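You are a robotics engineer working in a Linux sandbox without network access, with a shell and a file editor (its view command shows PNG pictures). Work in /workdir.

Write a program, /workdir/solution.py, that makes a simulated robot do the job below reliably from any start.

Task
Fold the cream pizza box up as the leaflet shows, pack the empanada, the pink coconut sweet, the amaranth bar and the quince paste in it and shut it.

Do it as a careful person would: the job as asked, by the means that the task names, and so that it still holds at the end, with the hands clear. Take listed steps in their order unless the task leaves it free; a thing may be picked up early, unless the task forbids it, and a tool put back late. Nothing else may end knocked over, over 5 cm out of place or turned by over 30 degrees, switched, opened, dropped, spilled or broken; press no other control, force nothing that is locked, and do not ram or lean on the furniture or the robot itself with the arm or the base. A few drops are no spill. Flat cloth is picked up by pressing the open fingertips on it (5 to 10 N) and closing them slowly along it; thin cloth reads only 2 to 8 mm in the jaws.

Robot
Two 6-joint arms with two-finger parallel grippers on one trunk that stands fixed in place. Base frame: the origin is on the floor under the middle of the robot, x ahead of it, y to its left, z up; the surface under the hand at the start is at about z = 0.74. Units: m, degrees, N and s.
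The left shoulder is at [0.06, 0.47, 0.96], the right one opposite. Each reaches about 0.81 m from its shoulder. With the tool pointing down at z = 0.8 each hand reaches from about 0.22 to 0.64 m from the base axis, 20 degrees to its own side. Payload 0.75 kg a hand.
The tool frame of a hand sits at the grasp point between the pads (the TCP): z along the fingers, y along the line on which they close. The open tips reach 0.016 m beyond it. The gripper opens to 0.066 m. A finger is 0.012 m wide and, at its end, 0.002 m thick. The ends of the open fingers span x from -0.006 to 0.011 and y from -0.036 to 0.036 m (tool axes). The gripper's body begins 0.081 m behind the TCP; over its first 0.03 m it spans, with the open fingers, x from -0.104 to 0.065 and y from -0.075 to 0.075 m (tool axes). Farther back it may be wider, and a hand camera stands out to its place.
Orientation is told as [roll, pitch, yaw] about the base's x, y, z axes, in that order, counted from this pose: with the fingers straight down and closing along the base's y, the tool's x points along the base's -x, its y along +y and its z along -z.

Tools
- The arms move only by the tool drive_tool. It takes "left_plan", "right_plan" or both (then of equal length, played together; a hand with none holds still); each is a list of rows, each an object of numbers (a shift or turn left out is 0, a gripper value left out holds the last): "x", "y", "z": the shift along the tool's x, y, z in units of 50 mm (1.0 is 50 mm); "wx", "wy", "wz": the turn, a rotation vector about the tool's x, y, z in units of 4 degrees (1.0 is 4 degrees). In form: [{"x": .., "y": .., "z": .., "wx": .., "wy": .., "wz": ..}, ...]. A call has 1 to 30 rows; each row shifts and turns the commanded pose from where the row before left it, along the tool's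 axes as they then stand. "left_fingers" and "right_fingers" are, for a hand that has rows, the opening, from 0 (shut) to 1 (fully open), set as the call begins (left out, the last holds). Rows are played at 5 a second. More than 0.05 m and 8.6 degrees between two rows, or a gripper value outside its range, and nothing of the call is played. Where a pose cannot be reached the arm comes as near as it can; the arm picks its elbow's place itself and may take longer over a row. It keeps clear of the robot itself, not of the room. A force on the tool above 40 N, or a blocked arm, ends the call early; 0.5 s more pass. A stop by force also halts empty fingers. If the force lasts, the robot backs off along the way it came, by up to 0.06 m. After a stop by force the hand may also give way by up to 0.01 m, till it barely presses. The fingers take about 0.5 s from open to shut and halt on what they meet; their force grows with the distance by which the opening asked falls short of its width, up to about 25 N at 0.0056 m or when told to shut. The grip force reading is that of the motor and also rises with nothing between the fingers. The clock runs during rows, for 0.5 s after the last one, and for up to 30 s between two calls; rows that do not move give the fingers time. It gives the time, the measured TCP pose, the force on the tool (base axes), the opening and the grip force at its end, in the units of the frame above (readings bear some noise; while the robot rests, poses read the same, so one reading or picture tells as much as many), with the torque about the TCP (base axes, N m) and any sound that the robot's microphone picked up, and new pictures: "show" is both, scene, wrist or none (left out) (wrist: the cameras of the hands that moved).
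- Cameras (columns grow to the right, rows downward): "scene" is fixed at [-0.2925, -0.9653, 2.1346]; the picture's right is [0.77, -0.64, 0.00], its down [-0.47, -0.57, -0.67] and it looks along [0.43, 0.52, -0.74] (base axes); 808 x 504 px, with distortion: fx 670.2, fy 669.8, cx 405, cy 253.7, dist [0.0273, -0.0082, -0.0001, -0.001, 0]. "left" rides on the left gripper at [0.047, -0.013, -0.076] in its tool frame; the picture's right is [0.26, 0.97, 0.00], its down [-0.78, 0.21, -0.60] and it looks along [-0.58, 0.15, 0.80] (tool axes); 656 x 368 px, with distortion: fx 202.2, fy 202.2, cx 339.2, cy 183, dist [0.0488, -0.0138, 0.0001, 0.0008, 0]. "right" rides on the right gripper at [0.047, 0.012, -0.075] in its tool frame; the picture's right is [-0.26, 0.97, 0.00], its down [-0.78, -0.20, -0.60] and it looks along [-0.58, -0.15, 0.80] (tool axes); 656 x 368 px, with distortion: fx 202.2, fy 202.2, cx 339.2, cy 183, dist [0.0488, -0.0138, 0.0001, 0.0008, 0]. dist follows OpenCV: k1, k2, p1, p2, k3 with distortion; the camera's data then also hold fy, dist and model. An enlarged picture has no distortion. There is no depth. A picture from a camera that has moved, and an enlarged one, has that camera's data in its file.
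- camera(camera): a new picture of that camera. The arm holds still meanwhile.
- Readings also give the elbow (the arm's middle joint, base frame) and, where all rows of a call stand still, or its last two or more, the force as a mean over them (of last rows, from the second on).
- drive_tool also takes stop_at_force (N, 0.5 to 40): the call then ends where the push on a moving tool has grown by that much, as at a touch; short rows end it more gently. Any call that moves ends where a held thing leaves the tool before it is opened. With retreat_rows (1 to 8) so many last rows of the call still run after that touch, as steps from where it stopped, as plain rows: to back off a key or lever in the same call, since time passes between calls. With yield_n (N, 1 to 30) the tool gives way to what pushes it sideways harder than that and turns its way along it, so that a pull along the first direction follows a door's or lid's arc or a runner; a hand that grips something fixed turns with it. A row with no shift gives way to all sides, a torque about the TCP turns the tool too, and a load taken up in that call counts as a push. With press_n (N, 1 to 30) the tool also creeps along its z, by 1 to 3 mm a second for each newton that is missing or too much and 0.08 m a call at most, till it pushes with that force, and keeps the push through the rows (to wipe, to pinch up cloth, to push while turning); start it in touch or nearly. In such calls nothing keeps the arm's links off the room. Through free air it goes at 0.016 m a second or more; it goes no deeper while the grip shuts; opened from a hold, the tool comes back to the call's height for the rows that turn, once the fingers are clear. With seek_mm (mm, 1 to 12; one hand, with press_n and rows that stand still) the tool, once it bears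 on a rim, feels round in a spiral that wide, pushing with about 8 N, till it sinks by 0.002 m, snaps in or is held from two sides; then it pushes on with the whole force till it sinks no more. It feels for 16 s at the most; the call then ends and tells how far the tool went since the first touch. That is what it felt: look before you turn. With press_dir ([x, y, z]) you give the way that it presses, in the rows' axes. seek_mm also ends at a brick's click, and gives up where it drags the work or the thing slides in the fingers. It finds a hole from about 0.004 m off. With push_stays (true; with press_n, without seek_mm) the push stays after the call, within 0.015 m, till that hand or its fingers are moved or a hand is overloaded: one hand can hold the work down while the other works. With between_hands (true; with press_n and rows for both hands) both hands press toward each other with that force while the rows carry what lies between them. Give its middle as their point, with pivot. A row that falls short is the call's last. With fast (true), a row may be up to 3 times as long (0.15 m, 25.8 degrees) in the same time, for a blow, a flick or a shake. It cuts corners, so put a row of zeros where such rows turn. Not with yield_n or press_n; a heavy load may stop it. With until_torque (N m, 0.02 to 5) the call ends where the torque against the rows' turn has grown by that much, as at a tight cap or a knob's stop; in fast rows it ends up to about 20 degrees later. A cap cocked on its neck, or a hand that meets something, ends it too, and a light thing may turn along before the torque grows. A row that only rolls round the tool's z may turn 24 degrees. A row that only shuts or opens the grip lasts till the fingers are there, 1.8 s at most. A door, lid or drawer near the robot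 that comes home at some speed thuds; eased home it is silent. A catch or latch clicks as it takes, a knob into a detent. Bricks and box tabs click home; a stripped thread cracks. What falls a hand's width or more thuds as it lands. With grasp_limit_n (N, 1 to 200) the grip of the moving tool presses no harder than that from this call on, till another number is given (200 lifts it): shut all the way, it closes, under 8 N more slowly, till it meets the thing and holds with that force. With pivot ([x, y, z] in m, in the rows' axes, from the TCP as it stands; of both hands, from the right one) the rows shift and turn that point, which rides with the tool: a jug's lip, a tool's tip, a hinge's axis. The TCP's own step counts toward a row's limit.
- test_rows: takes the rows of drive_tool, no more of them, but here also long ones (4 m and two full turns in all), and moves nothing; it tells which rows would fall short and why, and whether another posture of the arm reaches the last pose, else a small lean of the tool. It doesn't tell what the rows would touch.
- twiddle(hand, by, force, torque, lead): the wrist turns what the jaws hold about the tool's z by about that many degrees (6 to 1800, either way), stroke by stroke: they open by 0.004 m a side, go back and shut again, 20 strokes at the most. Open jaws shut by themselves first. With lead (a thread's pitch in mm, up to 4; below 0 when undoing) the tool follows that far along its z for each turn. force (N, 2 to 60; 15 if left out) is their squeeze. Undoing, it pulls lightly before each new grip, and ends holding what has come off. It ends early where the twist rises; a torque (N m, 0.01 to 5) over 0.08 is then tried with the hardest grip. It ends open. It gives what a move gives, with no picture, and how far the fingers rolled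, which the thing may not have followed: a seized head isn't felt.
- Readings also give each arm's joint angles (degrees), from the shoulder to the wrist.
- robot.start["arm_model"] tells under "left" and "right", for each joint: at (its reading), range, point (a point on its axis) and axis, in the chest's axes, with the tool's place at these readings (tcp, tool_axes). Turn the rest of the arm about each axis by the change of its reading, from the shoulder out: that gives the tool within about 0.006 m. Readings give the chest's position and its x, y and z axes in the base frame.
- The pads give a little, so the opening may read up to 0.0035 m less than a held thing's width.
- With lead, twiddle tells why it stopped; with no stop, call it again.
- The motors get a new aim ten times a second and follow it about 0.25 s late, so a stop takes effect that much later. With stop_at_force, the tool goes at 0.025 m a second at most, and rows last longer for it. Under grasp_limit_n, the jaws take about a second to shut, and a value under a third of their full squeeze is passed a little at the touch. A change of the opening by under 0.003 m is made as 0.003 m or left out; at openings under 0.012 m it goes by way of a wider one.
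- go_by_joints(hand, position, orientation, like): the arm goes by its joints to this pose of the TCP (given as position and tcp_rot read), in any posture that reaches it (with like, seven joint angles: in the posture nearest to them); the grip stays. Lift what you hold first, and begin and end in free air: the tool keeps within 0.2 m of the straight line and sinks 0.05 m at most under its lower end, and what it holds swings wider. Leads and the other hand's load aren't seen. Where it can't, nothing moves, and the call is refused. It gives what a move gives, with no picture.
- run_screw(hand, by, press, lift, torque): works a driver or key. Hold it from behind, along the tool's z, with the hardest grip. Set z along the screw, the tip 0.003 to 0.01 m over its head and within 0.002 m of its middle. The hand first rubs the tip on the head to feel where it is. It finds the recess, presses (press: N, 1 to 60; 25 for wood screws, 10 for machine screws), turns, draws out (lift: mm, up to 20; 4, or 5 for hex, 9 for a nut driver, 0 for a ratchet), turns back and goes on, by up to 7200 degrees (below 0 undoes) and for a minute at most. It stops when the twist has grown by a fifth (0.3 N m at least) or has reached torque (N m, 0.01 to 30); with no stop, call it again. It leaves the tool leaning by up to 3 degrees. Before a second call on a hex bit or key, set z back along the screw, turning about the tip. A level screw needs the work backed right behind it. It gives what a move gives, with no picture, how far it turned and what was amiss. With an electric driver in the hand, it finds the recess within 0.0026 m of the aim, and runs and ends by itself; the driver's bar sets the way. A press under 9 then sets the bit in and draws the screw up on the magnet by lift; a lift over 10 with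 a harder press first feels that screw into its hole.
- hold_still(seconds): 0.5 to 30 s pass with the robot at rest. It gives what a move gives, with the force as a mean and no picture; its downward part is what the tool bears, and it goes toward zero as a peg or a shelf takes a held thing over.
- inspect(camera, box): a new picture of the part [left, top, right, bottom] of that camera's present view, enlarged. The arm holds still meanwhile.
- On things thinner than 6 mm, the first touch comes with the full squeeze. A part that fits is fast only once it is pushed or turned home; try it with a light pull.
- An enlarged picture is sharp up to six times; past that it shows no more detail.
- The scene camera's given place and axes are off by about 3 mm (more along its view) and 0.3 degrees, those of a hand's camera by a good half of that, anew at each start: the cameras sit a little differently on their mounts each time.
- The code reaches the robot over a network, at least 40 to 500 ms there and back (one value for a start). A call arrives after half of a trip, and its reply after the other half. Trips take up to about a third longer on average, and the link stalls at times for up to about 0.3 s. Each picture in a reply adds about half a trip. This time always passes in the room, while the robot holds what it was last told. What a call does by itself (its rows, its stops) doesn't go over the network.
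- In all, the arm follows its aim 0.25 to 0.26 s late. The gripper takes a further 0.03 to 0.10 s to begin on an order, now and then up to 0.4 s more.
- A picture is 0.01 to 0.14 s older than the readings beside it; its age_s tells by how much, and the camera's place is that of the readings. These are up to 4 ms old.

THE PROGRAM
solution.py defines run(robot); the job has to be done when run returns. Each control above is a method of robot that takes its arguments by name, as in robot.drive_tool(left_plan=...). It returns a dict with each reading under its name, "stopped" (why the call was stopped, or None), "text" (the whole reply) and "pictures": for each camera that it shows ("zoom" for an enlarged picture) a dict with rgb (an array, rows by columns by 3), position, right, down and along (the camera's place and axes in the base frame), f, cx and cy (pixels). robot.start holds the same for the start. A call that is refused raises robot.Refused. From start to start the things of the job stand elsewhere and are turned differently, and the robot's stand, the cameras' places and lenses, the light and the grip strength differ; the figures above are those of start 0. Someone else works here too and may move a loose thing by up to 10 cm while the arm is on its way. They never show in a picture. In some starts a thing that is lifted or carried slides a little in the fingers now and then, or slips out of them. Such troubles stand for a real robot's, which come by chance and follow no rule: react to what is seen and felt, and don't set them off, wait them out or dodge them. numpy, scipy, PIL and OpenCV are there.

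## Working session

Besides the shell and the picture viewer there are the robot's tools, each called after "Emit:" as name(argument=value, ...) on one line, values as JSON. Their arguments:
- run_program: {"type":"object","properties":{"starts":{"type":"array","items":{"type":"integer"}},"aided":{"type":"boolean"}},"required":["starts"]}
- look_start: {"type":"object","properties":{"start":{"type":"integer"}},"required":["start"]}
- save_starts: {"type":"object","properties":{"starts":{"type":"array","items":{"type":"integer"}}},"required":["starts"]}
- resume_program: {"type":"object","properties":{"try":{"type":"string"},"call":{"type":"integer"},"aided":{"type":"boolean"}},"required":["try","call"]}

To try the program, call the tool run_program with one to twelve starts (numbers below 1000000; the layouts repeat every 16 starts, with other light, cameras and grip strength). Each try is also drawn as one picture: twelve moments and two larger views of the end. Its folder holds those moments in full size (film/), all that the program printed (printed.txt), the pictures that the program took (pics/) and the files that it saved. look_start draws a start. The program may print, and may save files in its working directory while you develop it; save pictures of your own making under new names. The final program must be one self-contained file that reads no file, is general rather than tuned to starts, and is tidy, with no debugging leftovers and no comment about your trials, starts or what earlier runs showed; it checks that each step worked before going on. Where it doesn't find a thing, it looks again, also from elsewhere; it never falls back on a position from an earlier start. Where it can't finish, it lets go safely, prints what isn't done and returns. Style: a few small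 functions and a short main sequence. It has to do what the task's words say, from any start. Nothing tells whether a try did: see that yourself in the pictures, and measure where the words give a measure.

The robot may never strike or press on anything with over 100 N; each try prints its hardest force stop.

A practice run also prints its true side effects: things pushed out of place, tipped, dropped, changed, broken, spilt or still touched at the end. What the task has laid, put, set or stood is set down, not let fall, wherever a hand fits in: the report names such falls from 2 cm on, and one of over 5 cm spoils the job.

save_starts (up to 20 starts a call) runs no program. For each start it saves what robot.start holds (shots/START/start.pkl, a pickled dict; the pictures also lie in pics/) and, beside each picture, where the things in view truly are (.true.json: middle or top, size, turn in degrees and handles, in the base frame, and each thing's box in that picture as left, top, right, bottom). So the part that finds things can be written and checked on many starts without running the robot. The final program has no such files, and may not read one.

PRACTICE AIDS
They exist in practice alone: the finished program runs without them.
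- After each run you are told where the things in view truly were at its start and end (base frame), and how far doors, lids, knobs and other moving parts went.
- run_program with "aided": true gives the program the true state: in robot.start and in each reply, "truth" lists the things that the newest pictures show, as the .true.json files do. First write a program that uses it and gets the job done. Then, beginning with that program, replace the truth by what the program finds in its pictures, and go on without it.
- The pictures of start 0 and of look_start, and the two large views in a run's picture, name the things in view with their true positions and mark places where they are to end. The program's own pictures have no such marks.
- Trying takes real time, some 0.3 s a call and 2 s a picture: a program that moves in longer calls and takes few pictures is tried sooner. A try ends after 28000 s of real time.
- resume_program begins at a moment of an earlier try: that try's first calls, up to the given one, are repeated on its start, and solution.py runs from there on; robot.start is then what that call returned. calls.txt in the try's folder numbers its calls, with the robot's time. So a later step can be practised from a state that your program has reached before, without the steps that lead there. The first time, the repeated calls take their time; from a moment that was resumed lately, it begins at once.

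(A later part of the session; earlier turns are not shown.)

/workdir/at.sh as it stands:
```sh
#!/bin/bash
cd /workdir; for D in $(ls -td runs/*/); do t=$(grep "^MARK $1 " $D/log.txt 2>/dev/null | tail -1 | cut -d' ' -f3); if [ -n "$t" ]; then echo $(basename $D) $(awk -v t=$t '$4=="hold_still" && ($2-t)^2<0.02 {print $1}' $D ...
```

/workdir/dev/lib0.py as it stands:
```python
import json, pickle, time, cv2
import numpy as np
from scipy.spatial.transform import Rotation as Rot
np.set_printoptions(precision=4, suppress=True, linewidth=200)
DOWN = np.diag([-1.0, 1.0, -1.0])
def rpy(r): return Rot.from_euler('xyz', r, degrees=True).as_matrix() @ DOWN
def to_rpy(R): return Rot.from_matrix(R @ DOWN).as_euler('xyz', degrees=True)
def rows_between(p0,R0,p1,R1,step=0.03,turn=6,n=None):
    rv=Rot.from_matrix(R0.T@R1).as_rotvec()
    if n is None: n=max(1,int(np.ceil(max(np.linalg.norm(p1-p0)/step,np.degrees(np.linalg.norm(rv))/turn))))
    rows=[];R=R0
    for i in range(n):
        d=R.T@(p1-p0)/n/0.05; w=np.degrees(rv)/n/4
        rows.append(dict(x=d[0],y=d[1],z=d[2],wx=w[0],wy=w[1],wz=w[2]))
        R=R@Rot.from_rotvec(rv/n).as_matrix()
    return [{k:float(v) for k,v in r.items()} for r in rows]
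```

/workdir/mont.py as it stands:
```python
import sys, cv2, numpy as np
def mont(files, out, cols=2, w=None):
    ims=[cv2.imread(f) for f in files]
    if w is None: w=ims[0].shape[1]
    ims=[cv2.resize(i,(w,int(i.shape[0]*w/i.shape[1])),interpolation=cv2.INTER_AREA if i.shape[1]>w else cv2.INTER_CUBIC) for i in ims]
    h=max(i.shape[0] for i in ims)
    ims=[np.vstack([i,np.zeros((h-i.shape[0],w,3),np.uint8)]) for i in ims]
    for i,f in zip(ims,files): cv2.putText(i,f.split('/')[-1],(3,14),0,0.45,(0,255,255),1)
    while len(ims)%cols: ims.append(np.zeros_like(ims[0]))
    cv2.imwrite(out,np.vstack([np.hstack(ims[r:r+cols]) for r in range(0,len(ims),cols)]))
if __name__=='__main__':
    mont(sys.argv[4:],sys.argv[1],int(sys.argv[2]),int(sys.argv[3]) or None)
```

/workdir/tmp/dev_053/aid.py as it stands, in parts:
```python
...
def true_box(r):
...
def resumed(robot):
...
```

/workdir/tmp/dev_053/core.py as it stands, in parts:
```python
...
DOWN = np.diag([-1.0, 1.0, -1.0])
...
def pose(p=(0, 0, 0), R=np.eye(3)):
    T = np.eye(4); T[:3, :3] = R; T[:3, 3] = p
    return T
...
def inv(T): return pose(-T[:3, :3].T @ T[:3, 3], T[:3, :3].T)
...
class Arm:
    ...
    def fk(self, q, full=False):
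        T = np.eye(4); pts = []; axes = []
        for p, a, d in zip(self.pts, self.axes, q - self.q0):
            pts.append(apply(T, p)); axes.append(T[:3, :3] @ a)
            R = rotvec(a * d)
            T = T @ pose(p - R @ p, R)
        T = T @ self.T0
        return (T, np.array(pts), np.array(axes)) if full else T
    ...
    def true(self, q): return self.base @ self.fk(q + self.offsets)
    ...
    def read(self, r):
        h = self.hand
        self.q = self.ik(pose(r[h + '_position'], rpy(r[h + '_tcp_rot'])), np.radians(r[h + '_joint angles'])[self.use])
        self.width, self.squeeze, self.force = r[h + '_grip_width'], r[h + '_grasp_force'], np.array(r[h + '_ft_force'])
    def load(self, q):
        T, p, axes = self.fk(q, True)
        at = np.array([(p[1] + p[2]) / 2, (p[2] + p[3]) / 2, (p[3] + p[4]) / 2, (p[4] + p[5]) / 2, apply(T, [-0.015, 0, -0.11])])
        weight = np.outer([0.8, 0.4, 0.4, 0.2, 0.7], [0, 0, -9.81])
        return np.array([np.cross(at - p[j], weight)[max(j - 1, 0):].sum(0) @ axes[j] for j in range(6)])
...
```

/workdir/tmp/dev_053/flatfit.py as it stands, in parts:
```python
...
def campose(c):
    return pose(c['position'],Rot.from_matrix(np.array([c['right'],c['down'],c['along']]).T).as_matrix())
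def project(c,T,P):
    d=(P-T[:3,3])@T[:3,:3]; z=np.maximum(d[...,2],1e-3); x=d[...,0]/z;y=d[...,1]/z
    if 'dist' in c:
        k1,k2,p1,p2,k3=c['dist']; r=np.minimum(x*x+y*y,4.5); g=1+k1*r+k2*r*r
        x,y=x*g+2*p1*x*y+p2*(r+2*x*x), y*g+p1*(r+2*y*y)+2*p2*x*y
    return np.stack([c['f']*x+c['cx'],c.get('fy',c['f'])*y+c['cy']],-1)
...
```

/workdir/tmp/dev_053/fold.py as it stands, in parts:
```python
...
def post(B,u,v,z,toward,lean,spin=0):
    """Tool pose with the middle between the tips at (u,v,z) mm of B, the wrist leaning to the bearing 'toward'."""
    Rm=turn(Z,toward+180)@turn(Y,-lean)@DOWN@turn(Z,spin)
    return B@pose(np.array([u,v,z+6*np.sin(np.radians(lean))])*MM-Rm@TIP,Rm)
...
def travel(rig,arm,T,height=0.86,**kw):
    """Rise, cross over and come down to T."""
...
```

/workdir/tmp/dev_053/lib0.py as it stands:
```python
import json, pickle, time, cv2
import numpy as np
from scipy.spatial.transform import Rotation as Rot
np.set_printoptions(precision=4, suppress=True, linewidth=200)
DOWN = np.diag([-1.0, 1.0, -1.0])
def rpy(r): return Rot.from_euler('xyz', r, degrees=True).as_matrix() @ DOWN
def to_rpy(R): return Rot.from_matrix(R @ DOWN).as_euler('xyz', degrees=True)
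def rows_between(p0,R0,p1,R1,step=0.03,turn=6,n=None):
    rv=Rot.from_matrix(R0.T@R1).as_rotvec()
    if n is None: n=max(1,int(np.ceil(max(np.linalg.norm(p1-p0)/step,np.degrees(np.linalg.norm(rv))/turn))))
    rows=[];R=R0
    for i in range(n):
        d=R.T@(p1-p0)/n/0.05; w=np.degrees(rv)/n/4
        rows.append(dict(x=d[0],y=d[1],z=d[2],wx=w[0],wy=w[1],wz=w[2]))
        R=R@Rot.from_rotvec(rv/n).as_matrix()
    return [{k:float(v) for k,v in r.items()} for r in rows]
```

```bash
cd /workdir && python3 - <<'E'
import json,glob,pickle,numpy as np
for s in range(16):
    T={}
    for f in glob.glob(f'shots/{s}/pics/*.true.json'):
        for t in json.load(open(f))['things']: T[t['name']]=t
    b=T['cream pizza box']; st=pickle.load(open(f'shots/{s}/start.pkl','rb'))
    g=lambda n: ('%s %d'%(np.round(np.array(T[n]['centre'][:2])*1000).astype(int),T[n]['yaw']%180)+str(np.round(np.array(T[n]['size'])*1000).astype(int))) if n in T else '-'
    print(s,b['centre'],b['yaw'],b['size'][:2],'|',g('empanada'),g('pink coconut sweet'),g('amaranth bar'),g('quince paste'),g('sweets board'))
print([k for k in T if 'pizza box ' not in k])
E
for n in ears press lid swing; do ./at.sh $n; done; sed -n 1,60p dev/e1.py | head -50
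```

```text
0 [0.457, 0.025, 0.741] -22.0 [0.163, 0.173] | [ 490 -380] 85[79 37 20] [ 404 -380] 175[46 46 21] [ 413 -277] 81[70 36 19] [ 497 -278] 89[50 36 19] [ 450 -329] 175[170 200   9]
1 [0.428, 0.063, 0.741] 1.0 [0.163, 0.173] | [ 444 -359] 17[79 37 20] [ 413 -279] 107[46 46 21] [ 512 -249] 13[70 36 19] [ 542 -328] 21[50 36 19] [ 478 -303] 107[170 200   9]
2 [0.419, 0.199, 0.741] -2.0 [0.163, 0.173] | [ 506 -229] 39[79 37 20] [ 566 -292] 129[46 46 21] [ 486 -357] 35[70 36 19] [ 428 -296] 43[50 36 19] [ 497 -294] 129[170 200   9]
3 [0.431, 0.072, 0.741] 29.0 [0.163, 0.173] | [ 427 -345] 23[79 37 20] [ 387 -268] 113[46 46 21] [ 482 -228] 19[70 36 19] [ 521 -303] 27[50 36 19] [ 454 -285] 113[170 200   9]
4 [0.463, 0.035, 0.741] 4.0 [0.163, 0.173] | [ 485 -310] 143[79 37 20] [ 439 -384] 53[46 46 21] [ 357 -323] 139[70 36 19] [ 401 -251] 147[50 36 19] [ 420 -317] 53[170 200   9]
5 [0.449, 0.079, 0.741] 15.0 [0.163, 0.173] | [ 457 -247] 40[79 37 20] [ 517 -309] 130[46 46 21] [ 438 -375] 36[70 36 19] [ 379 -314] 44[50 36 19] [ 448 -312] 130[170 200   9]
6 [0.402, 0.051, 0.741] 5.0 [0.163, 0.173] | [ 540 -337] 105[79 37 20] [ 458 -366] 15[46 46 21] [ 431 -267] 101[70 36 19] [ 510 -238] 109[50 36 19] [ 484 -302] 15[170 200   9]
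7 [0.465, 0.104, 0.741] 1.0 [0.163, 0.173] | [ 337 -304] 3[79 37 20] [ 326 -218] 93[46 46 21] [ 429 -213] 179[70 36 19] [ 440 -296] 7[50 36 19] [ 383 -257] 93[170 200   9]
8 [0.471, 0.051, 0.741] 9.0 [0.163, 0.173] | [ 388 -271] 93[79 37 20] [ 474 -259] 3[46 46 21] [ 480 -362] 89[70 36 19] [ 396 -374] 97[50 36 19] [ 435 -316] 3[170 200   9]
9 [0.399, 0.026, 0.741] -8.0 [0.163, 0.173] | [ 413 -248] 102[79 37 20] [ 496 -224] 12[46 46 21] [ 517 -325] 98[70 36 19] [ 436 -348] 106[50 36 19] [ 466 -286] 12[170 200   9]
10 [0.517, 0.189, 0.741] -29.0 [0.163, 0.173] | [ 442 -297] 152[79 37 20] [ 477 -217] 62[46 46 21] [ 568 -266] 148[70 36 19] [ 534 -343] 156[50 36 19] [ 505 -280] 62[170 200   9]
11 [0.382, 0.055, 0.741] 52.0 [0.163, 0.173] | [ 377 -336] 178[79 37 20] [ 374 -249] 88[46 46 21] [ 477 -253] 174[70 36 19] [ 480 -337] 2[50 36 19] [ 427 -293] 88[170 200   9]
12 [0.461, 0.041, 0.741] -8.0 [0.163, 0.173] | [ 463 -394] 76[79 37 20] [ 377 -381] 166[46 46 21] [ 401 -281] 72[70 36 19] [ 484 -294] 80[50 36 19] [ 431 -337] 166[170 200   9]
13 [0.435, 0.091, 0.741] 31.0 [0.163, 0.173] | [ 476 -284] 117[79 37 20] [ 549 -238] 27[46 46 21] [ 597 -330] 113[70 36 19] [ 525 -374] 121[50 36 19] [ 537 -306] 27[170 200   9]
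14 [0.423, 0.105, 0.741] -15.0 [0.163, 0.173] | [ 554 -321] 120[79 37 20] [ 482 -370] 30[46 46 21] [ 432 -280] 116[70 36 19] [ 501 -233] 124[50 36 19] [ 492 -301] 30[170 200   9]
15 [0.432, 0.029, 0.741] 24.0 [0.163, 0.173] | [ 419 -283] 46[79 37 20] [ 486 -339] 136[46 46 21] [ 414 -413] 42[70 36 19] [ 349 -359] 50[50 36 19] [ 418 -349] 136[170 200   9]
['cream pizza box', 'empanada', 'pink coconut sweet', 'amaranth bar', 'quince paste', 'sweets board']
039_start1 157
049_start1 212
053_start1 337
053_start1 354
TIP=np.array([0.003,0,0.016])
def run(robot):
    global START; START=robot.start
    rig=Rig(robot); L,R=rig.arms
    for a in rig.arms: a.offsets,a.base=map(np.array,CAL[1,a.hand])
    B=true_box(robot.start)
    def at(p,Rm,y=0):
        Rm=B[:3,:3]@Rm; return pose(apply(B,np.array(p)*MM)-Rm@(TIP+[0,y*MM,0]),Rm)
    def show(tag,a=L):
        T=inv(true_box(rig.reply))@a.T; w=a.width/2
        log(tag,'A',apply(T,TIP+[0,w,0])/MM,'B',apply(T,TIP-[0,w,0])/MM,'w %.1f sq %.1f'%(a.width/MM,a.squeeze),'Fz',a.force[2],tstr(rig.reply))
    R0=turn(Z,-90)@DOWN   # tool y along +u
    rig.jump(R,pose([0.3,-0.3,0.95],DOWN))
    rig.jump(L,at([-100,20,120],R0))
    robot.camera(camera='scene')
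    Rr=lambda phi: turn(Y,phi)@R0
    P={L:-Z*12}
    A=[-77,10,3]; U=[-77,10,15]
    rig.move({L:at(U,Rr(-3.3),29)},grip={L:0.058},grasp_limit_n=200)
    rig.move({L:at(A,Rr(-3.3),29)},step=0.004)
    rig.move({L:at(A,Rr(-3.3),29)},push=P);show('press')
    rig.move({L:at(A,Rr(-3.3),27)},push=P,grip={L:0.03},grasp_limit_n=10,rest=2);show('close')
    for phi in (10,20,30,38,45):
        rig.move({L:at(A,Rr(phi),L.width/2/MM)},push=P,rate=3);show('roll %d'%phi)
        if L.width<0.04: break
    zoom_at(rig,apply(B,[-0.1,0.02,0.02]),0.09)
    for k in range(2):
        rig.move({L:at([-75,10,6],Rr(phi),30)},grip={L:0.06},rest=1);show('open')
        B=true_box(rig.reply)
        rig.move({L:at([-76,10,6],Rr(0),30)});show('back')
        rig.move({L:at(A,Rr(0),30)},push=P);show('press')
        for w in (50,40,30,20,10,0):
            if w>L.width/MM: continue
            rig.move({L:at(A,Rr(0),w/2+1.5)},push=P,grip={L:w*MM},rest=1);show('close %d'%w)
            if L.width>(w+4)*MM: break
        if L.width<0.01: break
        for phi in (15,30):
            rig.move({L:at(A,Rr(phi),L.width/2/MM)},push=P,rate=3,grip={L:0});show('roll %d'%phi)
    zoom_at(rig,apply(B,[-0.1,0.02,0.02]),0.09)
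    A=[-79.5,10,3]
    for phi in (0,10,20,30):
        rig.move({L:at(A,Rr(phi),1.5)},push={L:-Z*5},rate=3,grip={L:0},rest=2);show('tilt %d'%phi)
        rig.move({L:at([-81.5,10,8],Rr(phi/2-10),0)},grip={L:0.03},rest=2);show('open')
        rig.take(robot.hold_still(seconds=4)); show('wait')
        B=true_box(rig.reply)
    rig.move({L:at([-81.5,10,80],Rr(0),0)});show('up')
    for i in range(3): rig.take(robot.hold_still(seconds=20)); show('wait')
    zoom_at(rig,apply(B,[-0.1,0.02,0.02]),0.09)
```

```bash
cd /workdir
cat > dev/e8.py <<'E'
def run(robot):
    rig,at,more=resumed(robot); L,R=rig.arms; B=true_box(rig.reply); data=[]
    def snap(a):
        r=robot.camera(camera=a.hand); c=r['pictures'][a.hand]
        data.append((a.hand,a.T@inv(a.fk(a.q)),c,robot.camera(camera='scene')['truth'] if not data else r['truth']))
    snap(L); snap(R)
    if at=='ears':
        for T in (post(B,0,-110,110,-90,20,180),post(B,0,-110,110,-90,20,0),post(B,0,-100,110,-90,0,-90),post(B,0,-100,110,-90,0,90)):
            travel(rig,R,T,height=0.87); snap(R)
    else:
        for T in (post(B,0,-30,120,-90,20,180),post(B,0,-60,130,-90,10,0),post(B,0,-60,130,-90,0,-90),pose([0.45,-0.3,0.9],DOWN)):
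            travel(rig,R,T,height=0.87); snap(R)
    pickle.dump((B,data),open('views.pkl','wb'))
E
./mk.sh core.py aid.py cal.py fold.py e8.py
```

```text
16:25:42
```

Emit:
resume_program(try="053_start1", call=337, aided=true)

```text
start 1: the program ran to its end; ended at 777 s after 17 calls; force stops 0; side effects: none; picture: runs/054_start1/film.png
truly, at the start (base frame, m): cream pizza box middle [0.428, 0.063, 0.741], turned 1.0 degrees; empanada middle [0.444, -0.359, 0.759], turned -163.0 degrees; cream pizza box inside top [0.428, 0.065, 0.743], turned 1.0 degrees; pink coconut sweet middle [0.413, -0.279, 0.759], turned 107.0 degrees; amaranth bar middle [0.512, -0.249, 0.758], turned -167.0 degrees; quince paste middle [0.542, -0.328, 0.758], turned -159.0 degrees; cream pizza box left side middle [0.322, 0.062, 0.741], turned to 0.0 degrees (shut 90.0, open 0.0); sweets board middle [0.478, -0.303, 0.744], turned 107.0 degrees; cream pizza box left front ear middle [0.323, -0.05, 0.741], turned to -0.0 degrees (shut 90.0, open 0.0); cream pizza box front wall middle [0.429, -0.048, 0.741], turned to -0.0 degrees (shut 90.0, open 0.0); cream pizza box wall top middle [0.429, -0.076, 0.741], turned to -0.0 degrees (shut 90.0, open 0.0); cream pizza box left back ear middle [0.321, 0.173, 0.741], turned to 0.0 degrees (shut 90.0, open 0.0); cream pizza box back wall middle [0.427, 0.175, 0.741], turned to -0.0 degrees (shut 90.0, open 0.0); cream pizza box inner wall middle [0.43, -0.103, 0.741], turned to 0.0 degrees (shut 90.0, open 0.0); cream pizza box right side middle [0.534, 0.065, 0.741], turned to 0.0 degrees (shut 90.0, open 0.0); cream pizza box right front ear middle [0.535, -0.048, 0.741], turned to -0.0 degrees (shut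 90.0, open 0.0)
truly, at the end (base frame, m): cream pizza box middle [0.391, -0.046, 0.741], turned 2.0 degrees; empanada middle [0.444, -0.359, 0.759], turned -163.0 degrees; pink coconut sweet middle [0.413, -0.279, 0.759], turned 107.0 degrees; amaranth bar middle [0.512, -0.249, 0.758], turned -167.0 degrees; quince paste middle [0.542, -0.328, 0.758], turned -159.0 degrees; cream pizza box lid flap middle [0.384, 0.177, 0.917], turned to 59.2 degrees (shut 90.0, open 0.0); cream pizza box lid middle [0.386, 0.13, 0.837], turned to 6.8 degrees (shut 90.0, open 0.0); cream pizza box left lid wing middle [0.31, 0.115, 0.851], turned to 93.9 degrees (shut 90.0, open 0.0); sweets board middle [0.478, -0.303, 0.744], turned 107.0 degrees; cream pizza box wall top middle [0.394, -0.129, 0.791], turned to 77.3 degrees (shut 90.0, open 0.0); cream pizza box back wall middle [0.388, 0.059, 0.758], turned to 42.6 degrees (shut 90.0, open 0.0); cream pizza box front wall middle [0.394, -0.132, 0.766], turned to 89.6 degrees (shut 90.0, open 0.0); cream pizza box inner wall middle [0.394, -0.125, 0.768], turned to 101.7 degrees (shut 90.0, open 0.0); cream pizza box left back ear middle [0.334, 0.036, 0.767], turned to 88.4 degrees (shut 90.0, open 0.0); cream pizza box right side middle [0.473, -0.043, 0.766], turned to 88.8 degrees (shut 90.0, open 0.0); cream pizza box left side middle [0.31, -0.048, 0.766], turned to 88.9 degrees (shut 90.0, open 0.0)
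truly, parts that move: cream pizza box left side turns from 90 (shut) to 0 (open) degrees: 0 at the start, 0 to 88.9 on the way, 88.9 at the end; cream pizza box left front ear turns from 90 (shut) to 0 (open) degrees: -0 at the start, -0 to -0 on the way, -0 at the end; cream pizza box front wall turns from 90 (shut) to 0 (open) degrees: -0 at the start, -0 to 89.6 on the way, 89.6 at the end; cream pizza box wall top turns from 90 (shut) to 0 (open) degrees: -0 at the start, -0 to 77.4 on the way, 77.3 at the end; cream pizza box left back ear turns from 90 (shut) to 0 (open) degrees: 0 at the start, 0 to 96.6 on the way, 88.4 at the end; cream pizza box back wall turns from 90 (shut) to 0 (open) degrees: -0 at the start, -0.1 to 90.5 on the way, 42.6 at the end; cream pizza box inner wall turns from 90 (shut) to 0 (open) degrees: 0 at the start, 0 to 101.7 on the way, 101.7 at the end; cream pizza box right side turns from 90 (shut) to 0 (open) degrees: 0 at the start, 0 to 88.8 on the way, 88.8 at the end
```

```bash
cd /workdir && ls runs/054_start1 runs/054_start1/pics && python3 mont.py tmp/a.png 2 656 $(ls runs/054_start1/pics/*{left,right}.png | sort)
```

```text
runs/054_start1:
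calls.txt
film
film.png
log.txt
pics
printed.txt
solution.py
views.pkl

runs/054_start1/pics:
398_left.json
398_left.png
399_scene.json
399_scene.png
400_right.json
400_right.png
403_right.json
403_right.png
407_right.json
407_right.png
410_right.json
410_right.png
414_right.json
414_right.png
```

View /workdir/tmp/a.png

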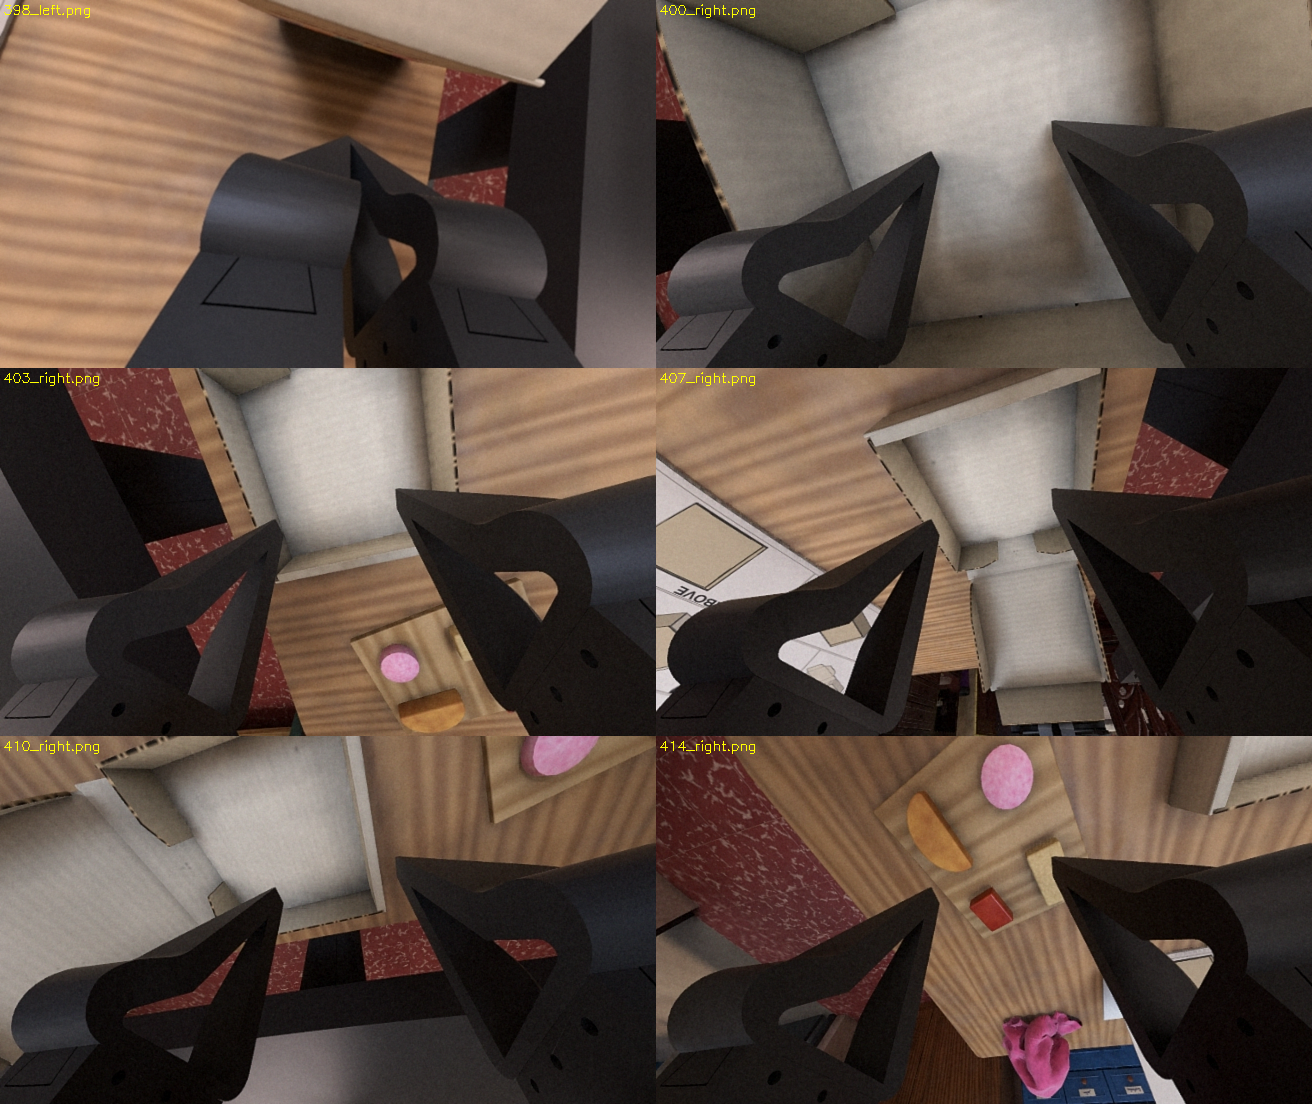

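Emit:
resume_program(try="039_start1", call=157, aided=true)

```text
start 1: the program ran to its end; ended at 367 s after 17 calls; force stops 0; side effects: sweet box is still touched; picture: runs/055_start1/film.png
truly, at the start (base frame, m): cream pizza box middle [0.428, 0.063, 0.741], turned 1.0 degrees; empanada middle [0.444, -0.359, 0.759], turned -163.0 degrees; cream pizza box inside top [0.428, 0.065, 0.743], turned 1.0 degrees; pink coconut sweet middle [0.413, -0.279, 0.759], turned 107.0 degrees; amaranth bar middle [0.512, -0.249, 0.758], turned -167.0 degrees; quince paste middle [0.542, -0.328, 0.758], turned -159.0 degrees; cream pizza box left side middle [0.322, 0.062, 0.741], turned to 0.0 degrees (shut 90.0, open 0.0); sweets board middle [0.478, -0.303, 0.744], turned 107.0 degrees; cream pizza box left front ear middle [0.323, -0.05, 0.741], turned to -0.0 degrees (shut 90.0, open 0.0); cream pizza box front wall middle [0.429, -0.048, 0.741], turned to -0.0 degrees (shut 90.0, open 0.0); cream pizza box wall top middle [0.429, -0.076, 0.741], turned to -0.0 degrees (shut 90.0, open 0.0); cream pizza box left back ear middle [0.321, 0.173, 0.741], turned to 0.0 degrees (shut 90.0, open 0.0); cream pizza box back wall middle [0.427, 0.175, 0.741], turned to -0.0 degrees (shut 90.0, open 0.0); cream pizza box inner wall middle [0.43, -0.103, 0.741], turned to 0.0 degrees (shut 90.0, open 0.0); cream pizza box right side middle [0.534, 0.065, 0.741], turned to 0.0 degrees (shut 90.0, open 0.0); cream pizza box right front ear middle [0.535, -0.048, 0.741], turned to -0.0 degrees (shut 90.0, open 0.0)
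truly, at the end (base frame, m): cream pizza box middle [0.391, 0.048, 0.741], turned 1.0 degrees; empanada middle [0.444, -0.359, 0.759], turned -163.0 degrees; cream pizza box inside top [0.391, 0.05, 0.743], turned 1.0 degrees; pink coconut sweet middle [0.413, -0.279, 0.759], turned 107.0 degrees; amaranth bar middle [0.512, -0.249, 0.758], turned -167.0 degrees; quince paste middle [0.542, -0.328, 0.758], turned -159.0 degrees; cream pizza box back wall middle [0.388, 0.159, 0.741], turned to 0.0 degrees (shut 90.0, open 0.0); cream pizza box left back ear middle [0.329, 0.142, 0.768], turned to 63.4 degrees (shut 90.0, open 0.0); cream pizza box right back ear middle [0.448, 0.143, 0.769], turned to 66.7 degrees (shut 90.0, open 0.0); cream pizza box left side middle [0.307, 0.046, 0.766], turned to 84.7 degrees (shut 90.0, open 0.0); cream pizza box right side middle [0.475, 0.049, 0.766], turned to 83.1 degrees (shut 90.0, open 0.0); cream pizza box right front ear middle [0.448, -0.04, 0.769], turned to 79.5 degrees (shut 90.0, open 0.0); cream pizza box left front ear middle [0.337, -0.042, 0.769], turned to 78.8 degrees (shut 90.0, open 0.0); cream pizza box front wall middle [0.393, -0.063, 0.741], turned to -0.0 degrees (shut 90.0, open 0.0); cream pizza box inner wall middle [0.394, -0.116, 0.753], turned to 28.6 degrees (shut 90.0, open 0.0); cream pizza box wall top middle [0.393, -0.091, 0.742], turned to 0.2 degrees (shut 90.0, open 0.0)
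truly, parts that move: cream pizza box left side turns from 90 (shut) to 0 (open) degrees: 0 at the start, 0 to 141.4 on the way, 84.7 at the end; cream pizza box left front ear turns from 90 (shut) to 0 (open) degrees: -0 at the start, -18.3 to 137.2 on the way, 78.8 at the end; cream pizza box front wall turns from 90 (shut) to 0 (open) degrees: -0 at the start, -0.1 to 0.6 on the way, -0 at the end; cream pizza box wall top turns from 90 (shut) to 0 (open) degrees: -0 at the start, -0 to 15 on the way, 0.2 at the end; cream pizza box left back ear turns from 90 (shut) to 0 (open) degrees: 0 at the start, -14.3 to 132.9 on the way, 63.4 at the end; cream pizza box back wall turns from 90 (shut) to 0 (open) degrees: -0 at the start, -0.8 to -0 on the way, 0 at the end; cream pizza box inner wall turns from 90 (shut) to 0 (open) degrees: 0 at the start, 0 to 61.2 on the way, 28.6 at the end; cream pizza box right side turns from 90 (shut) to 0 (open) degrees: 0 at the start, 0 to 138.8 on the way, 83.1 at the end
```

```bash
cd /workdir && python3 mont.py tmp/a.png 2 656 $(ls runs/055_start1/pics/*{left,right}.png | sort)
```

```text
(no output)
```

View /workdir/tmp/a.png

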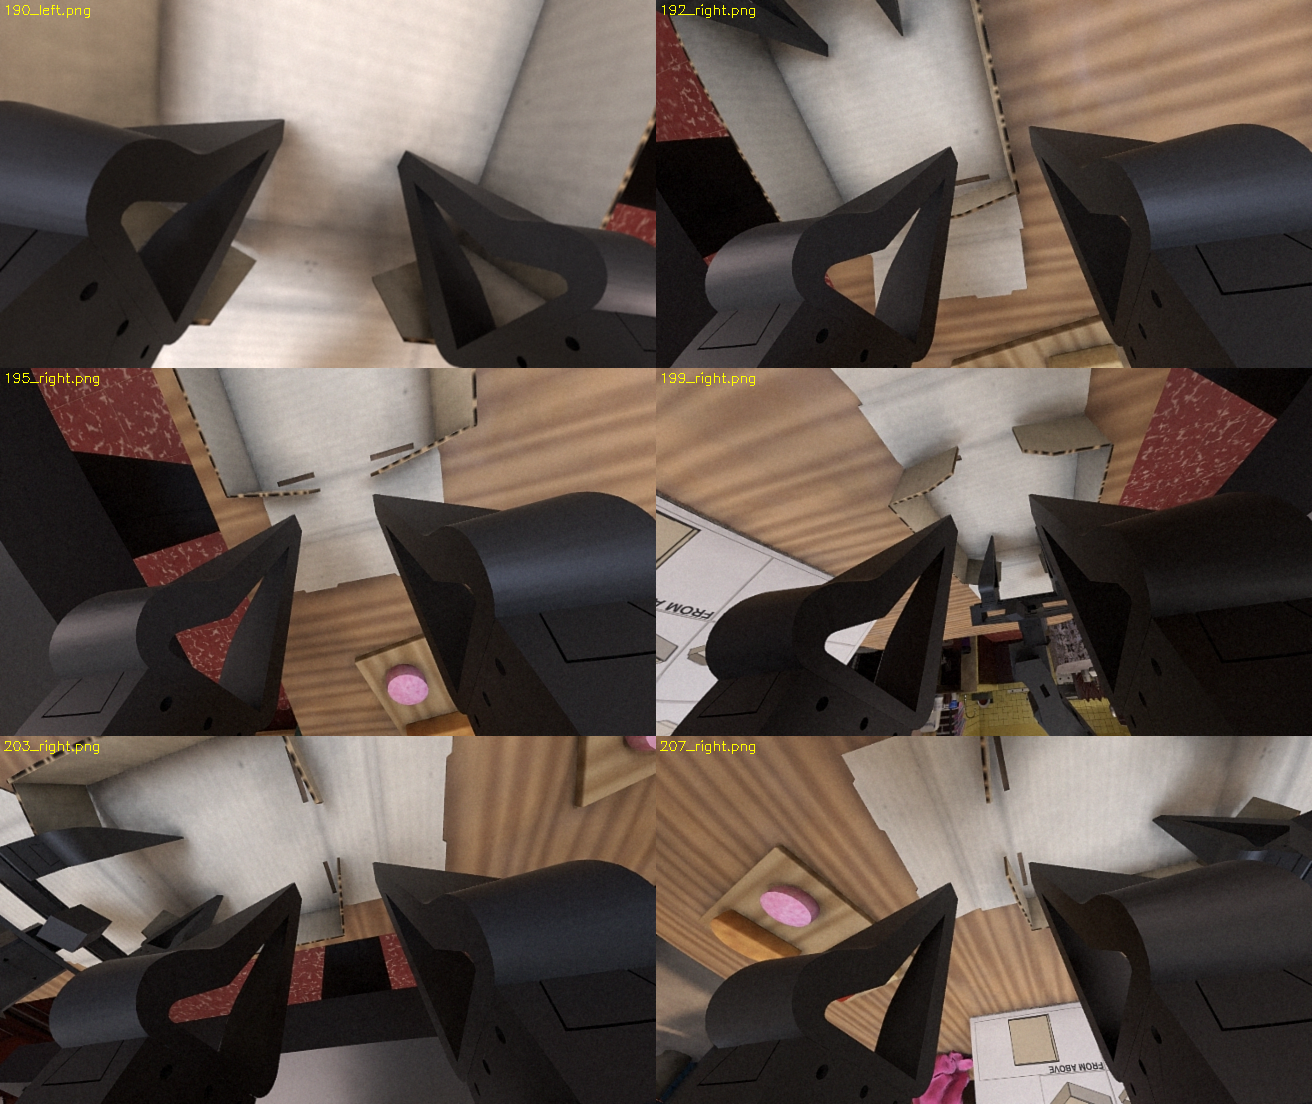

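```bash
cd /workdir && sed -n '/^def run/,$p' runs/004_start1/solution.py; python3 - <<'E'
import pickle,numpy as np
st=pickle.load(open('shots/1/start.pkl','rb')); print(st['arm_model']['left']['range'],st['arm_model']['right']['range']); print([k for k in st]); print({k:v for k,v in st['pictures']['left'].items() if k!='rgb'})
for s in range(16):
    st=pickle.load(open(f'shots/{s}/start.pkl','rb')); print(s,st['left_position'],st['left_tcp_rot'],st['right_position'],st['pictures']['left']['rgb'].shape,round(st['pictures']['left']['f']),round(st['pictures']['right']['f']),st['chest position'])
E
tail -3 runs/053_start1/calls.txt | cut -c1-300; cat runs/053_start1/log.txt | cut -c1-150 | tail -42
```

```text
def run(robot):
    log=[]
    st=robot.start
    rng=np.random.default_rng(0)
    H=('left','right')
    ch={h:Chain(st['arm_model'][h],np.array([0,0,0.96])) for h in H}
    q={h:ch[h].q0 for h in H}
    cmd={}
    for h,p in (('left',[0.33,0.25,0.95]),('right',[0.33,-0.25,0.95])):
        r=robot.go_by_joints(hand=h,position=p,orientation=[0,0,0]); cmd[h]=pose(p,rpy([0,0,0]))
        log.append((dict(cmd),strip(r)))
    for i in range(48):
        act=H[(i//12)%2]
        new={}
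        for h in H:
            s=1 if h=='left' else -1
            while True:
                if h==act: p=[rng.uniform(0.3,0.48),s*rng.uniform(-0.02,0.2)+0.03,rng.uniform(0.82,0.95)]
                else: p=[rng.uniform(0.25,0.45),s*rng.uniform(0.38,0.45),rng.uniform(0.87,1.0)]
                R=rotvec(np.radians([-s*rng.uniform(-10,45),rng.uniform(-35,20),0]))@rpy([0,0,rng.uniform(-90,90) if h==act else 0])
                T=pose(p,R); qq=ch[h].ik(T,q[h])
                if np.abs(ch[h].fk(qq)-T).max()<1e-4 and qq[2]>0.4 and qq[4]>0.3 and abs(qq[5])<2.8 and (T@[-0.104,0,-0.1,1])[0]<0.58: break
            new[h]=T;q[h]=qq
        n=max(len(rows_between(cmd[h][:3,3],cmd[h][:3,:3],new[h][:3,3],new[h][:3,:3],turn=7)) for h in H)
        plans={h+'_plan':rows_between(cmd[h][:3,3],cmd[h][:3,:3],new[h][:3,3],new[h][:3,:3],n=n) for h in H}
        r=robot.drive_tool(**plans); cmd=new
        if r['stopped']: print(i,r['stopped'])
        r0=strip(r)
        r=robot.camera(camera=act)
        log.append((dict(cmd),r0,strip(r),r['pictures'][act]))
    pickle.dump(log,open('log.pkl','wb'))
[[-175.0, 175.0], [-104.0, 70.0], [0.0, 0.0], [2.0, 178.0], [-175.0, 175.0], [-105.0, 126.0], [-175.0, 175.0]] [[-175.0, 175.0], [-104.0, 70.0], [0.0, 0.0], [2.0, 178.0], [-175.0, 175.0], [-105.0, 126.0], [-175.0, 175.0]]
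['stopped', 'text', 'time', 'left_position', 'left_tcp_rot', 'left_ft_force', 'left_ft_torque', 'left_grip_width', 'left_grasp_force', 'left_joint angles', 'left_elbow', 'right_position', 'right_tcp_rot', 'right_ft_force', 'right_ft_torque', 'right_grip_width', 'right_grasp_force', 'right_joint angles', 'right_elbow', 'chest position', 'chest axes', 'pictures', 'arm_model']
{'position': array([0.3064, 0.0247, 1.0593]), 'right': array([-0.2545,  0.967 ,  0.0139]), 'down': array([0.7819, 0.1974, 0.5913]), 'along': array([ 0.569 ,  0.1613, -0.8063]), 'f': 202.2, 'cx': 339.2, 'cy': 183.0, 'fy': 202.2, 'dist': array([ 0.0488, -0.0138,  0.0001,  0.0008,  0.    ]), 'model': 'radial', 'age_s': 0.039}
0 [0.2889, -0.0151, 0.9449] [0.8, 0.3, -0.2] [0.3137, -0.4219, 1.0118] (368, 656, 3) 202 202 [0.0, -0.0, 0.96]
1 [0.352, 0.038, 0.9839] [0.7, 0.5, -0.1] [0.3779, -0.3206, 0.9776] (368, 656, 3) 202 202 [-0.0, 0.0001, 0.96]
2 [0.3492, 0.0545, 0.9826] [0.7, 0.5, -0.1] [0.4211, -0.3909, 0.9928] (368, 656, 3) 202 202 [-0.0, -0.0002, 0.9599]
3 [0.3489, 0.0607, 0.9741] [0.7, 0.4, -0.1] [0.3705, -0.3449, 1.0401] (368, 656, 3) 202 202 [-0.0, 0.0001, 0.9601]
4 [0.2897, 0.0156, 1.0357] [0.7, 0.3, 0.0] [0.3627, -0.3113, 1.0199] (368, 656, 3) 202 202 [-0.0001, 0.0001, 0.9602]
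5 [0.2852, 0.0523, 1.0684] [0.8, 0.4, 0.0] [0.3271, -0.3068, 1.0024] (368, 656, 3) 202 202 [-0.0001, -0.0001, 0.96]
6 [0.3539, 0.0125, 0.9755] [0.7, 0.4, -0.1] [0.3509, -0.3176, 0.9794] (368, 656, 3) 202 202 [-0.0002, -0.0001, 0.96]
7 [0.3533, 0.019, 0.9716] [0.7, 0.5, -0.2] [0.3664, -0.3311, 1.0733] (368, 656, 3) 202 202 [-0.0002, -0.0001, 0.9599]
8 [0.3502, 0.05, 1.0168] [0.6, 0.5, 0.0] [0.3692, -0.4032, 1.0683] (368, 656, 3) 202 202 [0.0001, -0.0001, 0.9598]
9 [0.2872, 0.0423, 1.0724] [0.8, 0.5, -0.1] [0.4063, -0.3221, 0.9767] (368, 656, 3) 202 202 [-0.0, 0.0001, 0.96]
10 [0.2807, 0.0721, 1.0543] [0.6, 0.4, -0.1] [0.3767, -0.2801, 0.9951] (368, 656, 3) 202 202 [-0.0, -0.0, 0.9599]
11 [0.2901, 0.0004, 1.0456] [0.8, 0.3, -0.1] [0.3326, -0.3093, 1.0241] (368, 656, 3) 202 202 [-0.0001, -0.0, 0.96]
12 [0.3516, 0.045, 1.0243] [0.7, 0.5, -0.1] [0.3993, -0.4157, 0.972] (368, 656, 3) 202 202 [-0.0001, -0.0, 0.9601]
13 [0.2859, 0.0499, 1.0421] [0.7, 0.4, -0.1] [0.3401, -0.3162, 1.0478] (368, 656, 3) 202 202 [0.0001, -0.0001, 0.96]
14 [0.3467, 0.0712, 0.9906] [0.6, 0.4, -0.1] [0.4667, -0.3807, 1.0032] (368, 656, 3) 202 202 [-0.0, 0.0, 0.96]
15 [0.2874, -0.0334, 0.9442] [1.0, 0.4, -0.1] [0.264, -0.3607, 1.0044] (368, 656, 3) 202 202 [0.0001, -0.0001, 0.96]
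377 831.3 s inspect
378 831.5 s camera
379 832.8 s hold_still
 wall 54 tips [ -0.8 207.6 148.6] [ -0.8 207.6 148.6] w0.0 sq16 F[ 0  2 -8] box(392,-45,741|2 t0) BW48 LID7 
 wall 90 tips [ -0.3  95.7 156.9] [ -0.3  95.7 156.9] w0.0 sq17 F[-10  11  -1] box(392,-45,741|2 t0) BW83 LID9 
 over tips [ -0.6  57.4 151.2] [ -0.6  57.4 151.2] w0.0 sq18 F[-11  12   1] box(392,-45,741|2 t0) BW90 LID18 
 off tips [ -2.6 263.  132.7] [ -2.6 263.  132.7] w0.0 sq17 F[12 -5 -5] box(392,-45,741|2 t0) BW43 
MARK lid 748.1 box(392,-45,741|2 t0) SL89 SR89 FL90 BL88 BR89 FW90 WT77 IW102 BW43 LID7 LF59 
== swing
 holder tips [ 29.3 -85.7  55.3] [-29.9 -84.6  55.7] w59.2 sq0 F[ 2  1 11] box(392,-45,742|2 t0) 
 under tips [ 18.3 232.8 125.3] [ 18.3 232.8 125.3] w0.0 sq17 F[-10   5   3] box(392,-45,742|2 t0) 
 wall 67 tips [ 19.4 163.7 164.9] [ 19.4 163.7 164.9] w0.0 sq17 F[-11   8   0] box(392,-45,742|2 t0) BW60 
 wall 89 tips [ 19.4  96.6 157.2] [ 19.4  96.6 157.2] w0.0 sq18 F[-12   9  -1] box(392,-45,742|2 t0) BW80 LID11 
 lid 21 tips [ 19.2  65.1 130.7] [ 19.2  65.1 130.7] w0.0 sq17 F[-9 12  2] box(391,-45,742|2 t0) BW90 LID16 
 lid 42 tips [ 20.3  41.6 110.3] [ 20.3  41.6 110.3] w0.0 sq17 F[-11  12   4] box(391,-46,741|2 t0) BL90 LID38 
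 lid 63 tips [20.4 22.6 88.4] [20.4 22.6 88.4] w0.0 sq17 F[-8 10  5] box(391,-46,741|2 t0) LID60 
 free  box(392,-47,741|2 t0) 
 lid tips [19.7 18.4 80.2] [19.7 18.4 80.2] w0.0 sq17 F[-9 10  4] box(392,-48,742|2 t0) LID67 
MARK swing 775.8 box(392,-49,741|2 t0) SL89 FL90 BL90 BR90 FW90 WT77 IW102 BW90 LID66 WL94 WR93 LF59 
== shut
 on lid tips [ -0.7 -35.1  94.4] [ -0.8 -98.2  76.3] w65.6 sq0 F[-9 -9  0] box(392,-47,741|1 t0) LID72 LF61 
 behind tips [-31.6  95.9  25.2] [28.6 95.7 25.1] w60.2 sq0 F[-10  11   3] box(392,-47,742|1 t0) 
 fold 59 shift 0.0 tips [ -1.2 -36.4  93.6] [ -1.4 -91.8  86.4] w55.8 sq0 F[12 11 -2] box(391,-50,741|2 t0) 
      tips [-31.2  94.9  25.3] [29.  94.7 25.3] w60.2 sq0 F[-8  8  2] box(391,-50,741|2 t0) 
 fold 68 shift 1.9 tips [ -1.  -34.9  92.3] [ -1.2 -86.7  81.8] w52.8 sq0 F[11 10 -3] box(391,-47,741|1 t0) LF66 
      tips [-31.1  94.8  25.4] [29.1 94.6 25.4] w60.2 sq0 F[-7  8  2] box(391,-47,741|1 t0) 
 fold 78 shift 2.6 tips [ -0.7 -34.7  92.7] [ -0.9 -83.1  79.5] w50.2 sq0 F[ 9 10 -3] box(392,-48,741|1 t0) LID73 LF75 
      tips [-31.   94.7  25.3] [29.2 94.5 25.3] w60.2 sq0 F[-6  7  3] box(392,-48,741|1 t0) 
 fold 88 shift 3.1 tips [ -0.6 -34.4  93.1] [ -0.7 -78.9  77.6] w47.2 sq0 F[10  8 -3] box(392,-49,741|1 t0) BW87 LID76 LF83 
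      tips [-30.9  94.7  25.2] [29.3 94.4 25.2] w60.2 sq0 F[-6  8  3] box(392,-49,741|1 t0) 
 fold 98 shift 3.5 tips [ -0.2 -34.6  92.7] [ -0.4 -75.6  75.2] w44.6 sq1 F[10  7 -4] box(393,-49,741|1 t0) LID77 LF90 
      tips [-30.8  94.8  25.1] [29.4 94.5 25.1] w60.2 sq0 F[-5  6  2] box(393,-49,741|1 t0) 
 fold 108 shift 4.4 tips [  0.8 -34.1  93.2] [  0.7 -70.1  75.4] w40.2 sq1 F[10  6 -3] box(393,-49,741|1 t0) LF102 
      tips [-30.7  94.8  25. ] [29.5 94.5 25. ] w60.2 sq0 F[-5  7  3] box(393,-49,741|1 t0) 
 fold 108 shift 4.8 tips [  1.9 -33.4  93.7] [  1.8 -69.4  75.7] w40.2 sq2 F[ 5  1 -1] box(394,-49,741|1 t0) 
      tips [-30.7  95.1  24.6] [29.5 94.9 24.6] w60.2 sq0 F[-4  6  3] box(394,-49,741|1 t0) 
 fold 108 shift 4.9 tips [  1.9 -33.4  93.7] [  1.8 -69.4  75.8] w40.2 sq1 F[ 1 -2 -1] box(394,-49,741|1 t0) 
      tips [-30.7  95.2  24.5] [29.5 95.  24.5] w60.2 sq0 F[-4  6  2] box(394,-49,741|1 t0) 
 in tips [  0.  -38.8  74.6] [ -0.  -72.5  53. ] w40.0 sq1 F[ 3 -1  5] box(393,-48,741|1 t0) LID84 
 open tips [ -1.6 -39.   76. ] [  -1.6 -100.3   51.4] w66.0 sq0 F[ 9 10 -3] box(393,-56,741|0 t0) LF92 
 down tips [ -1.5 -41.7  49.2] [ -1.5 -99.6  17.6] w66.0 sq0 F[0 1 5] box(394,-56,741|0 t0) LID94 LF86 
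 left off  box(394,-56,741|0 t0) 
 off tips [ -2.9 -42.1 170.8] [  -2.9 -100.1  139.3] w66.0 sq0 F[-1  1 -8] box(393,-57,742|0 t0) 
 later  box(393,-57,742|0 t0) 
MARK shut 832.8 box(393,-57,742|0 t0) FL90 BL90 BR90 FW90 WT77 IW102 BW88 LID94 WL93 WR93 LF86 
```

```bash
cd /workdir && python3 - <<'E'
import json,glob,pickle,numpy as np,cv2
exec(open('dev/flatfit.py').read())
def med(c,P):
    p=project(c,campose(c),np.array(P)); ok=(p>0).all(1)&(p[:,0]<c['rgb'].shape[1]-1)&(p[:,1]<c['rgb'].shape[0]-1)
    v=c['rgb'][p[ok,1].astype(int),p[ok,0].astype(int)].astype(float); v=v[v[:,0]>90]
    return np.median(v,0) if len(v)>3 else np.full(3,np.nan)
for s in range(16):
    T={}
    for f in glob.glob(f'shots/{s}/pics/*.true.json'):
        for t in json.load(open(f))['things']: T[t['name']]=t
    st=pickle.load(open(f'shots/{s}/start.pkl','rb')); b=np.array(T['cream pizza box']['centre']); g=np.random.default_rng(0).uniform(-1,1,(300,3))*[1,1,0]
    o=''
    for h in ('left','right','scene'):
        c=st['pictures'][h]; im=c['rgb'].astype(float); m=(im[...,0]>90)&(im[...,1]>0.62*im[...,0])&(im[...,2]<0.68*im[...,0])
        t=np.median(im[m],0); k=med(c,b+g*0.05)
        o+=' %s table %3d %.2f %.2f card %3.0f %.2f %.2f |'%(h[0],t[0],t[1]/t[0],t[2]/t[0],k[0],k[1]/k[0],k[2]/k[0])
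    print(s,o)
E
python3 mont.py tmp/a.png 4 440 shots/{0,2,3,5,6,7,8,10,11,13,14,15}/pics/000_right.png
```

```text
0  l table 157 0.78 0.61 card 197 0.99 0.97 | r table 161 0.79 0.60 card 208 0.99 0.97 | s table 159 0.79 0.64 card 210 1.02 1.04 |
1  l table 178 0.75 0.55 card 255 0.96 0.92 | r table 135 0.76 0.59 card 209 0.97 0.95 | s table 175 0.76 0.58 card 234 0.94 0.91 |
2  l table 163 0.79 0.63 card 222 0.98 1.00 | r table 172 0.81 0.65 card nan nan nan | s table 180 0.77 0.61 card 255 1.00 1.00 |
3  l table 150 0.77 0.59 card 217 0.95 0.93 | r table 175 0.74 0.58 card 246 0.93 0.89 | s table 158 0.73 0.56 card 232 0.93 0.90 |
4  l table 141 0.78 0.61 card 195 0.98 0.96 | r table 150 0.76 0.58 card 213 0.95 0.91 | s table 143 0.78 0.59 card 202 0.97 0.94 |
5  l table 169 0.76 0.56 card 226 0.95 0.89 | r table 131 0.75 0.55 card 170 0.96 0.91 | s table 191 0.78 0.62 card 255 0.98 0.96 |
6  l table 155 0.77 0.61 card 219 0.96 0.95 | r table 163 0.78 0.64 card 251 0.99 1.01 | s table 178 0.78 0.64 card 255 1.00 1.00 |
7  l table 195 0.77 0.57 card 255 1.00 0.97 | r table 144 0.83 0.62 card 208 1.02 1.00 | s table 167 0.77 0.57 card 236 0.97 0.90 |
8  l table 146 0.77 0.58 card 215 0.96 0.93 | r table 159 0.68 0.49 card 230 0.86 0.78 | s table 139 0.78 0.61 card 210 0.99 0.98 |
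9  l table 134 0.75 0.58 card 201 0.97 0.95 | r table 142 0.78 0.62 card 199 0.97 0.97 | s table 145 0.77 0.60 card 233 0.96 0.94 |
10  l table 154 0.79 0.62 card 206 0.98 0.97 | r table 170 0.76 0.58 card 225 0.96 0.92 | s table 157 0.77 0.60 card 207 0.96 0.94 |
11  l table 130 0.79 0.63 card 203 1.01 1.04 | r table 159 0.76 0.57 card 250 0.96 0.93 | s table 140 0.80 0.65 card 216 1.00 1.03 |
12  l table 158 0.78 0.58 card 223 0.97 0.92 | r table 136 0.75 0.57 card nan nan nan | s table 144 0.75 0.56 card 208 0.94 0.88 |
13  l table 210 0.76 0.58 card 255 1.00 0.99 | r table 181 0.82 0.65 card 248 1.02 1.02 | s table 167 0.74 0.57 card 228 0.94 0.90 |
14  l table 156 0.77 0.56 card 224 0.96 0.90 | r table 155 0.78 0.59 card nan nan nan | s table 170 0.77 0.58 card 242 0.95 0.88 |
15  l table 170 0.75 0.54 card 231 0.94 0.86 | r table 139 0.83 0.64 card 182 1.04 1.03 | s table 158 0.78 0.57 card 213 0.98 0.92 |
```

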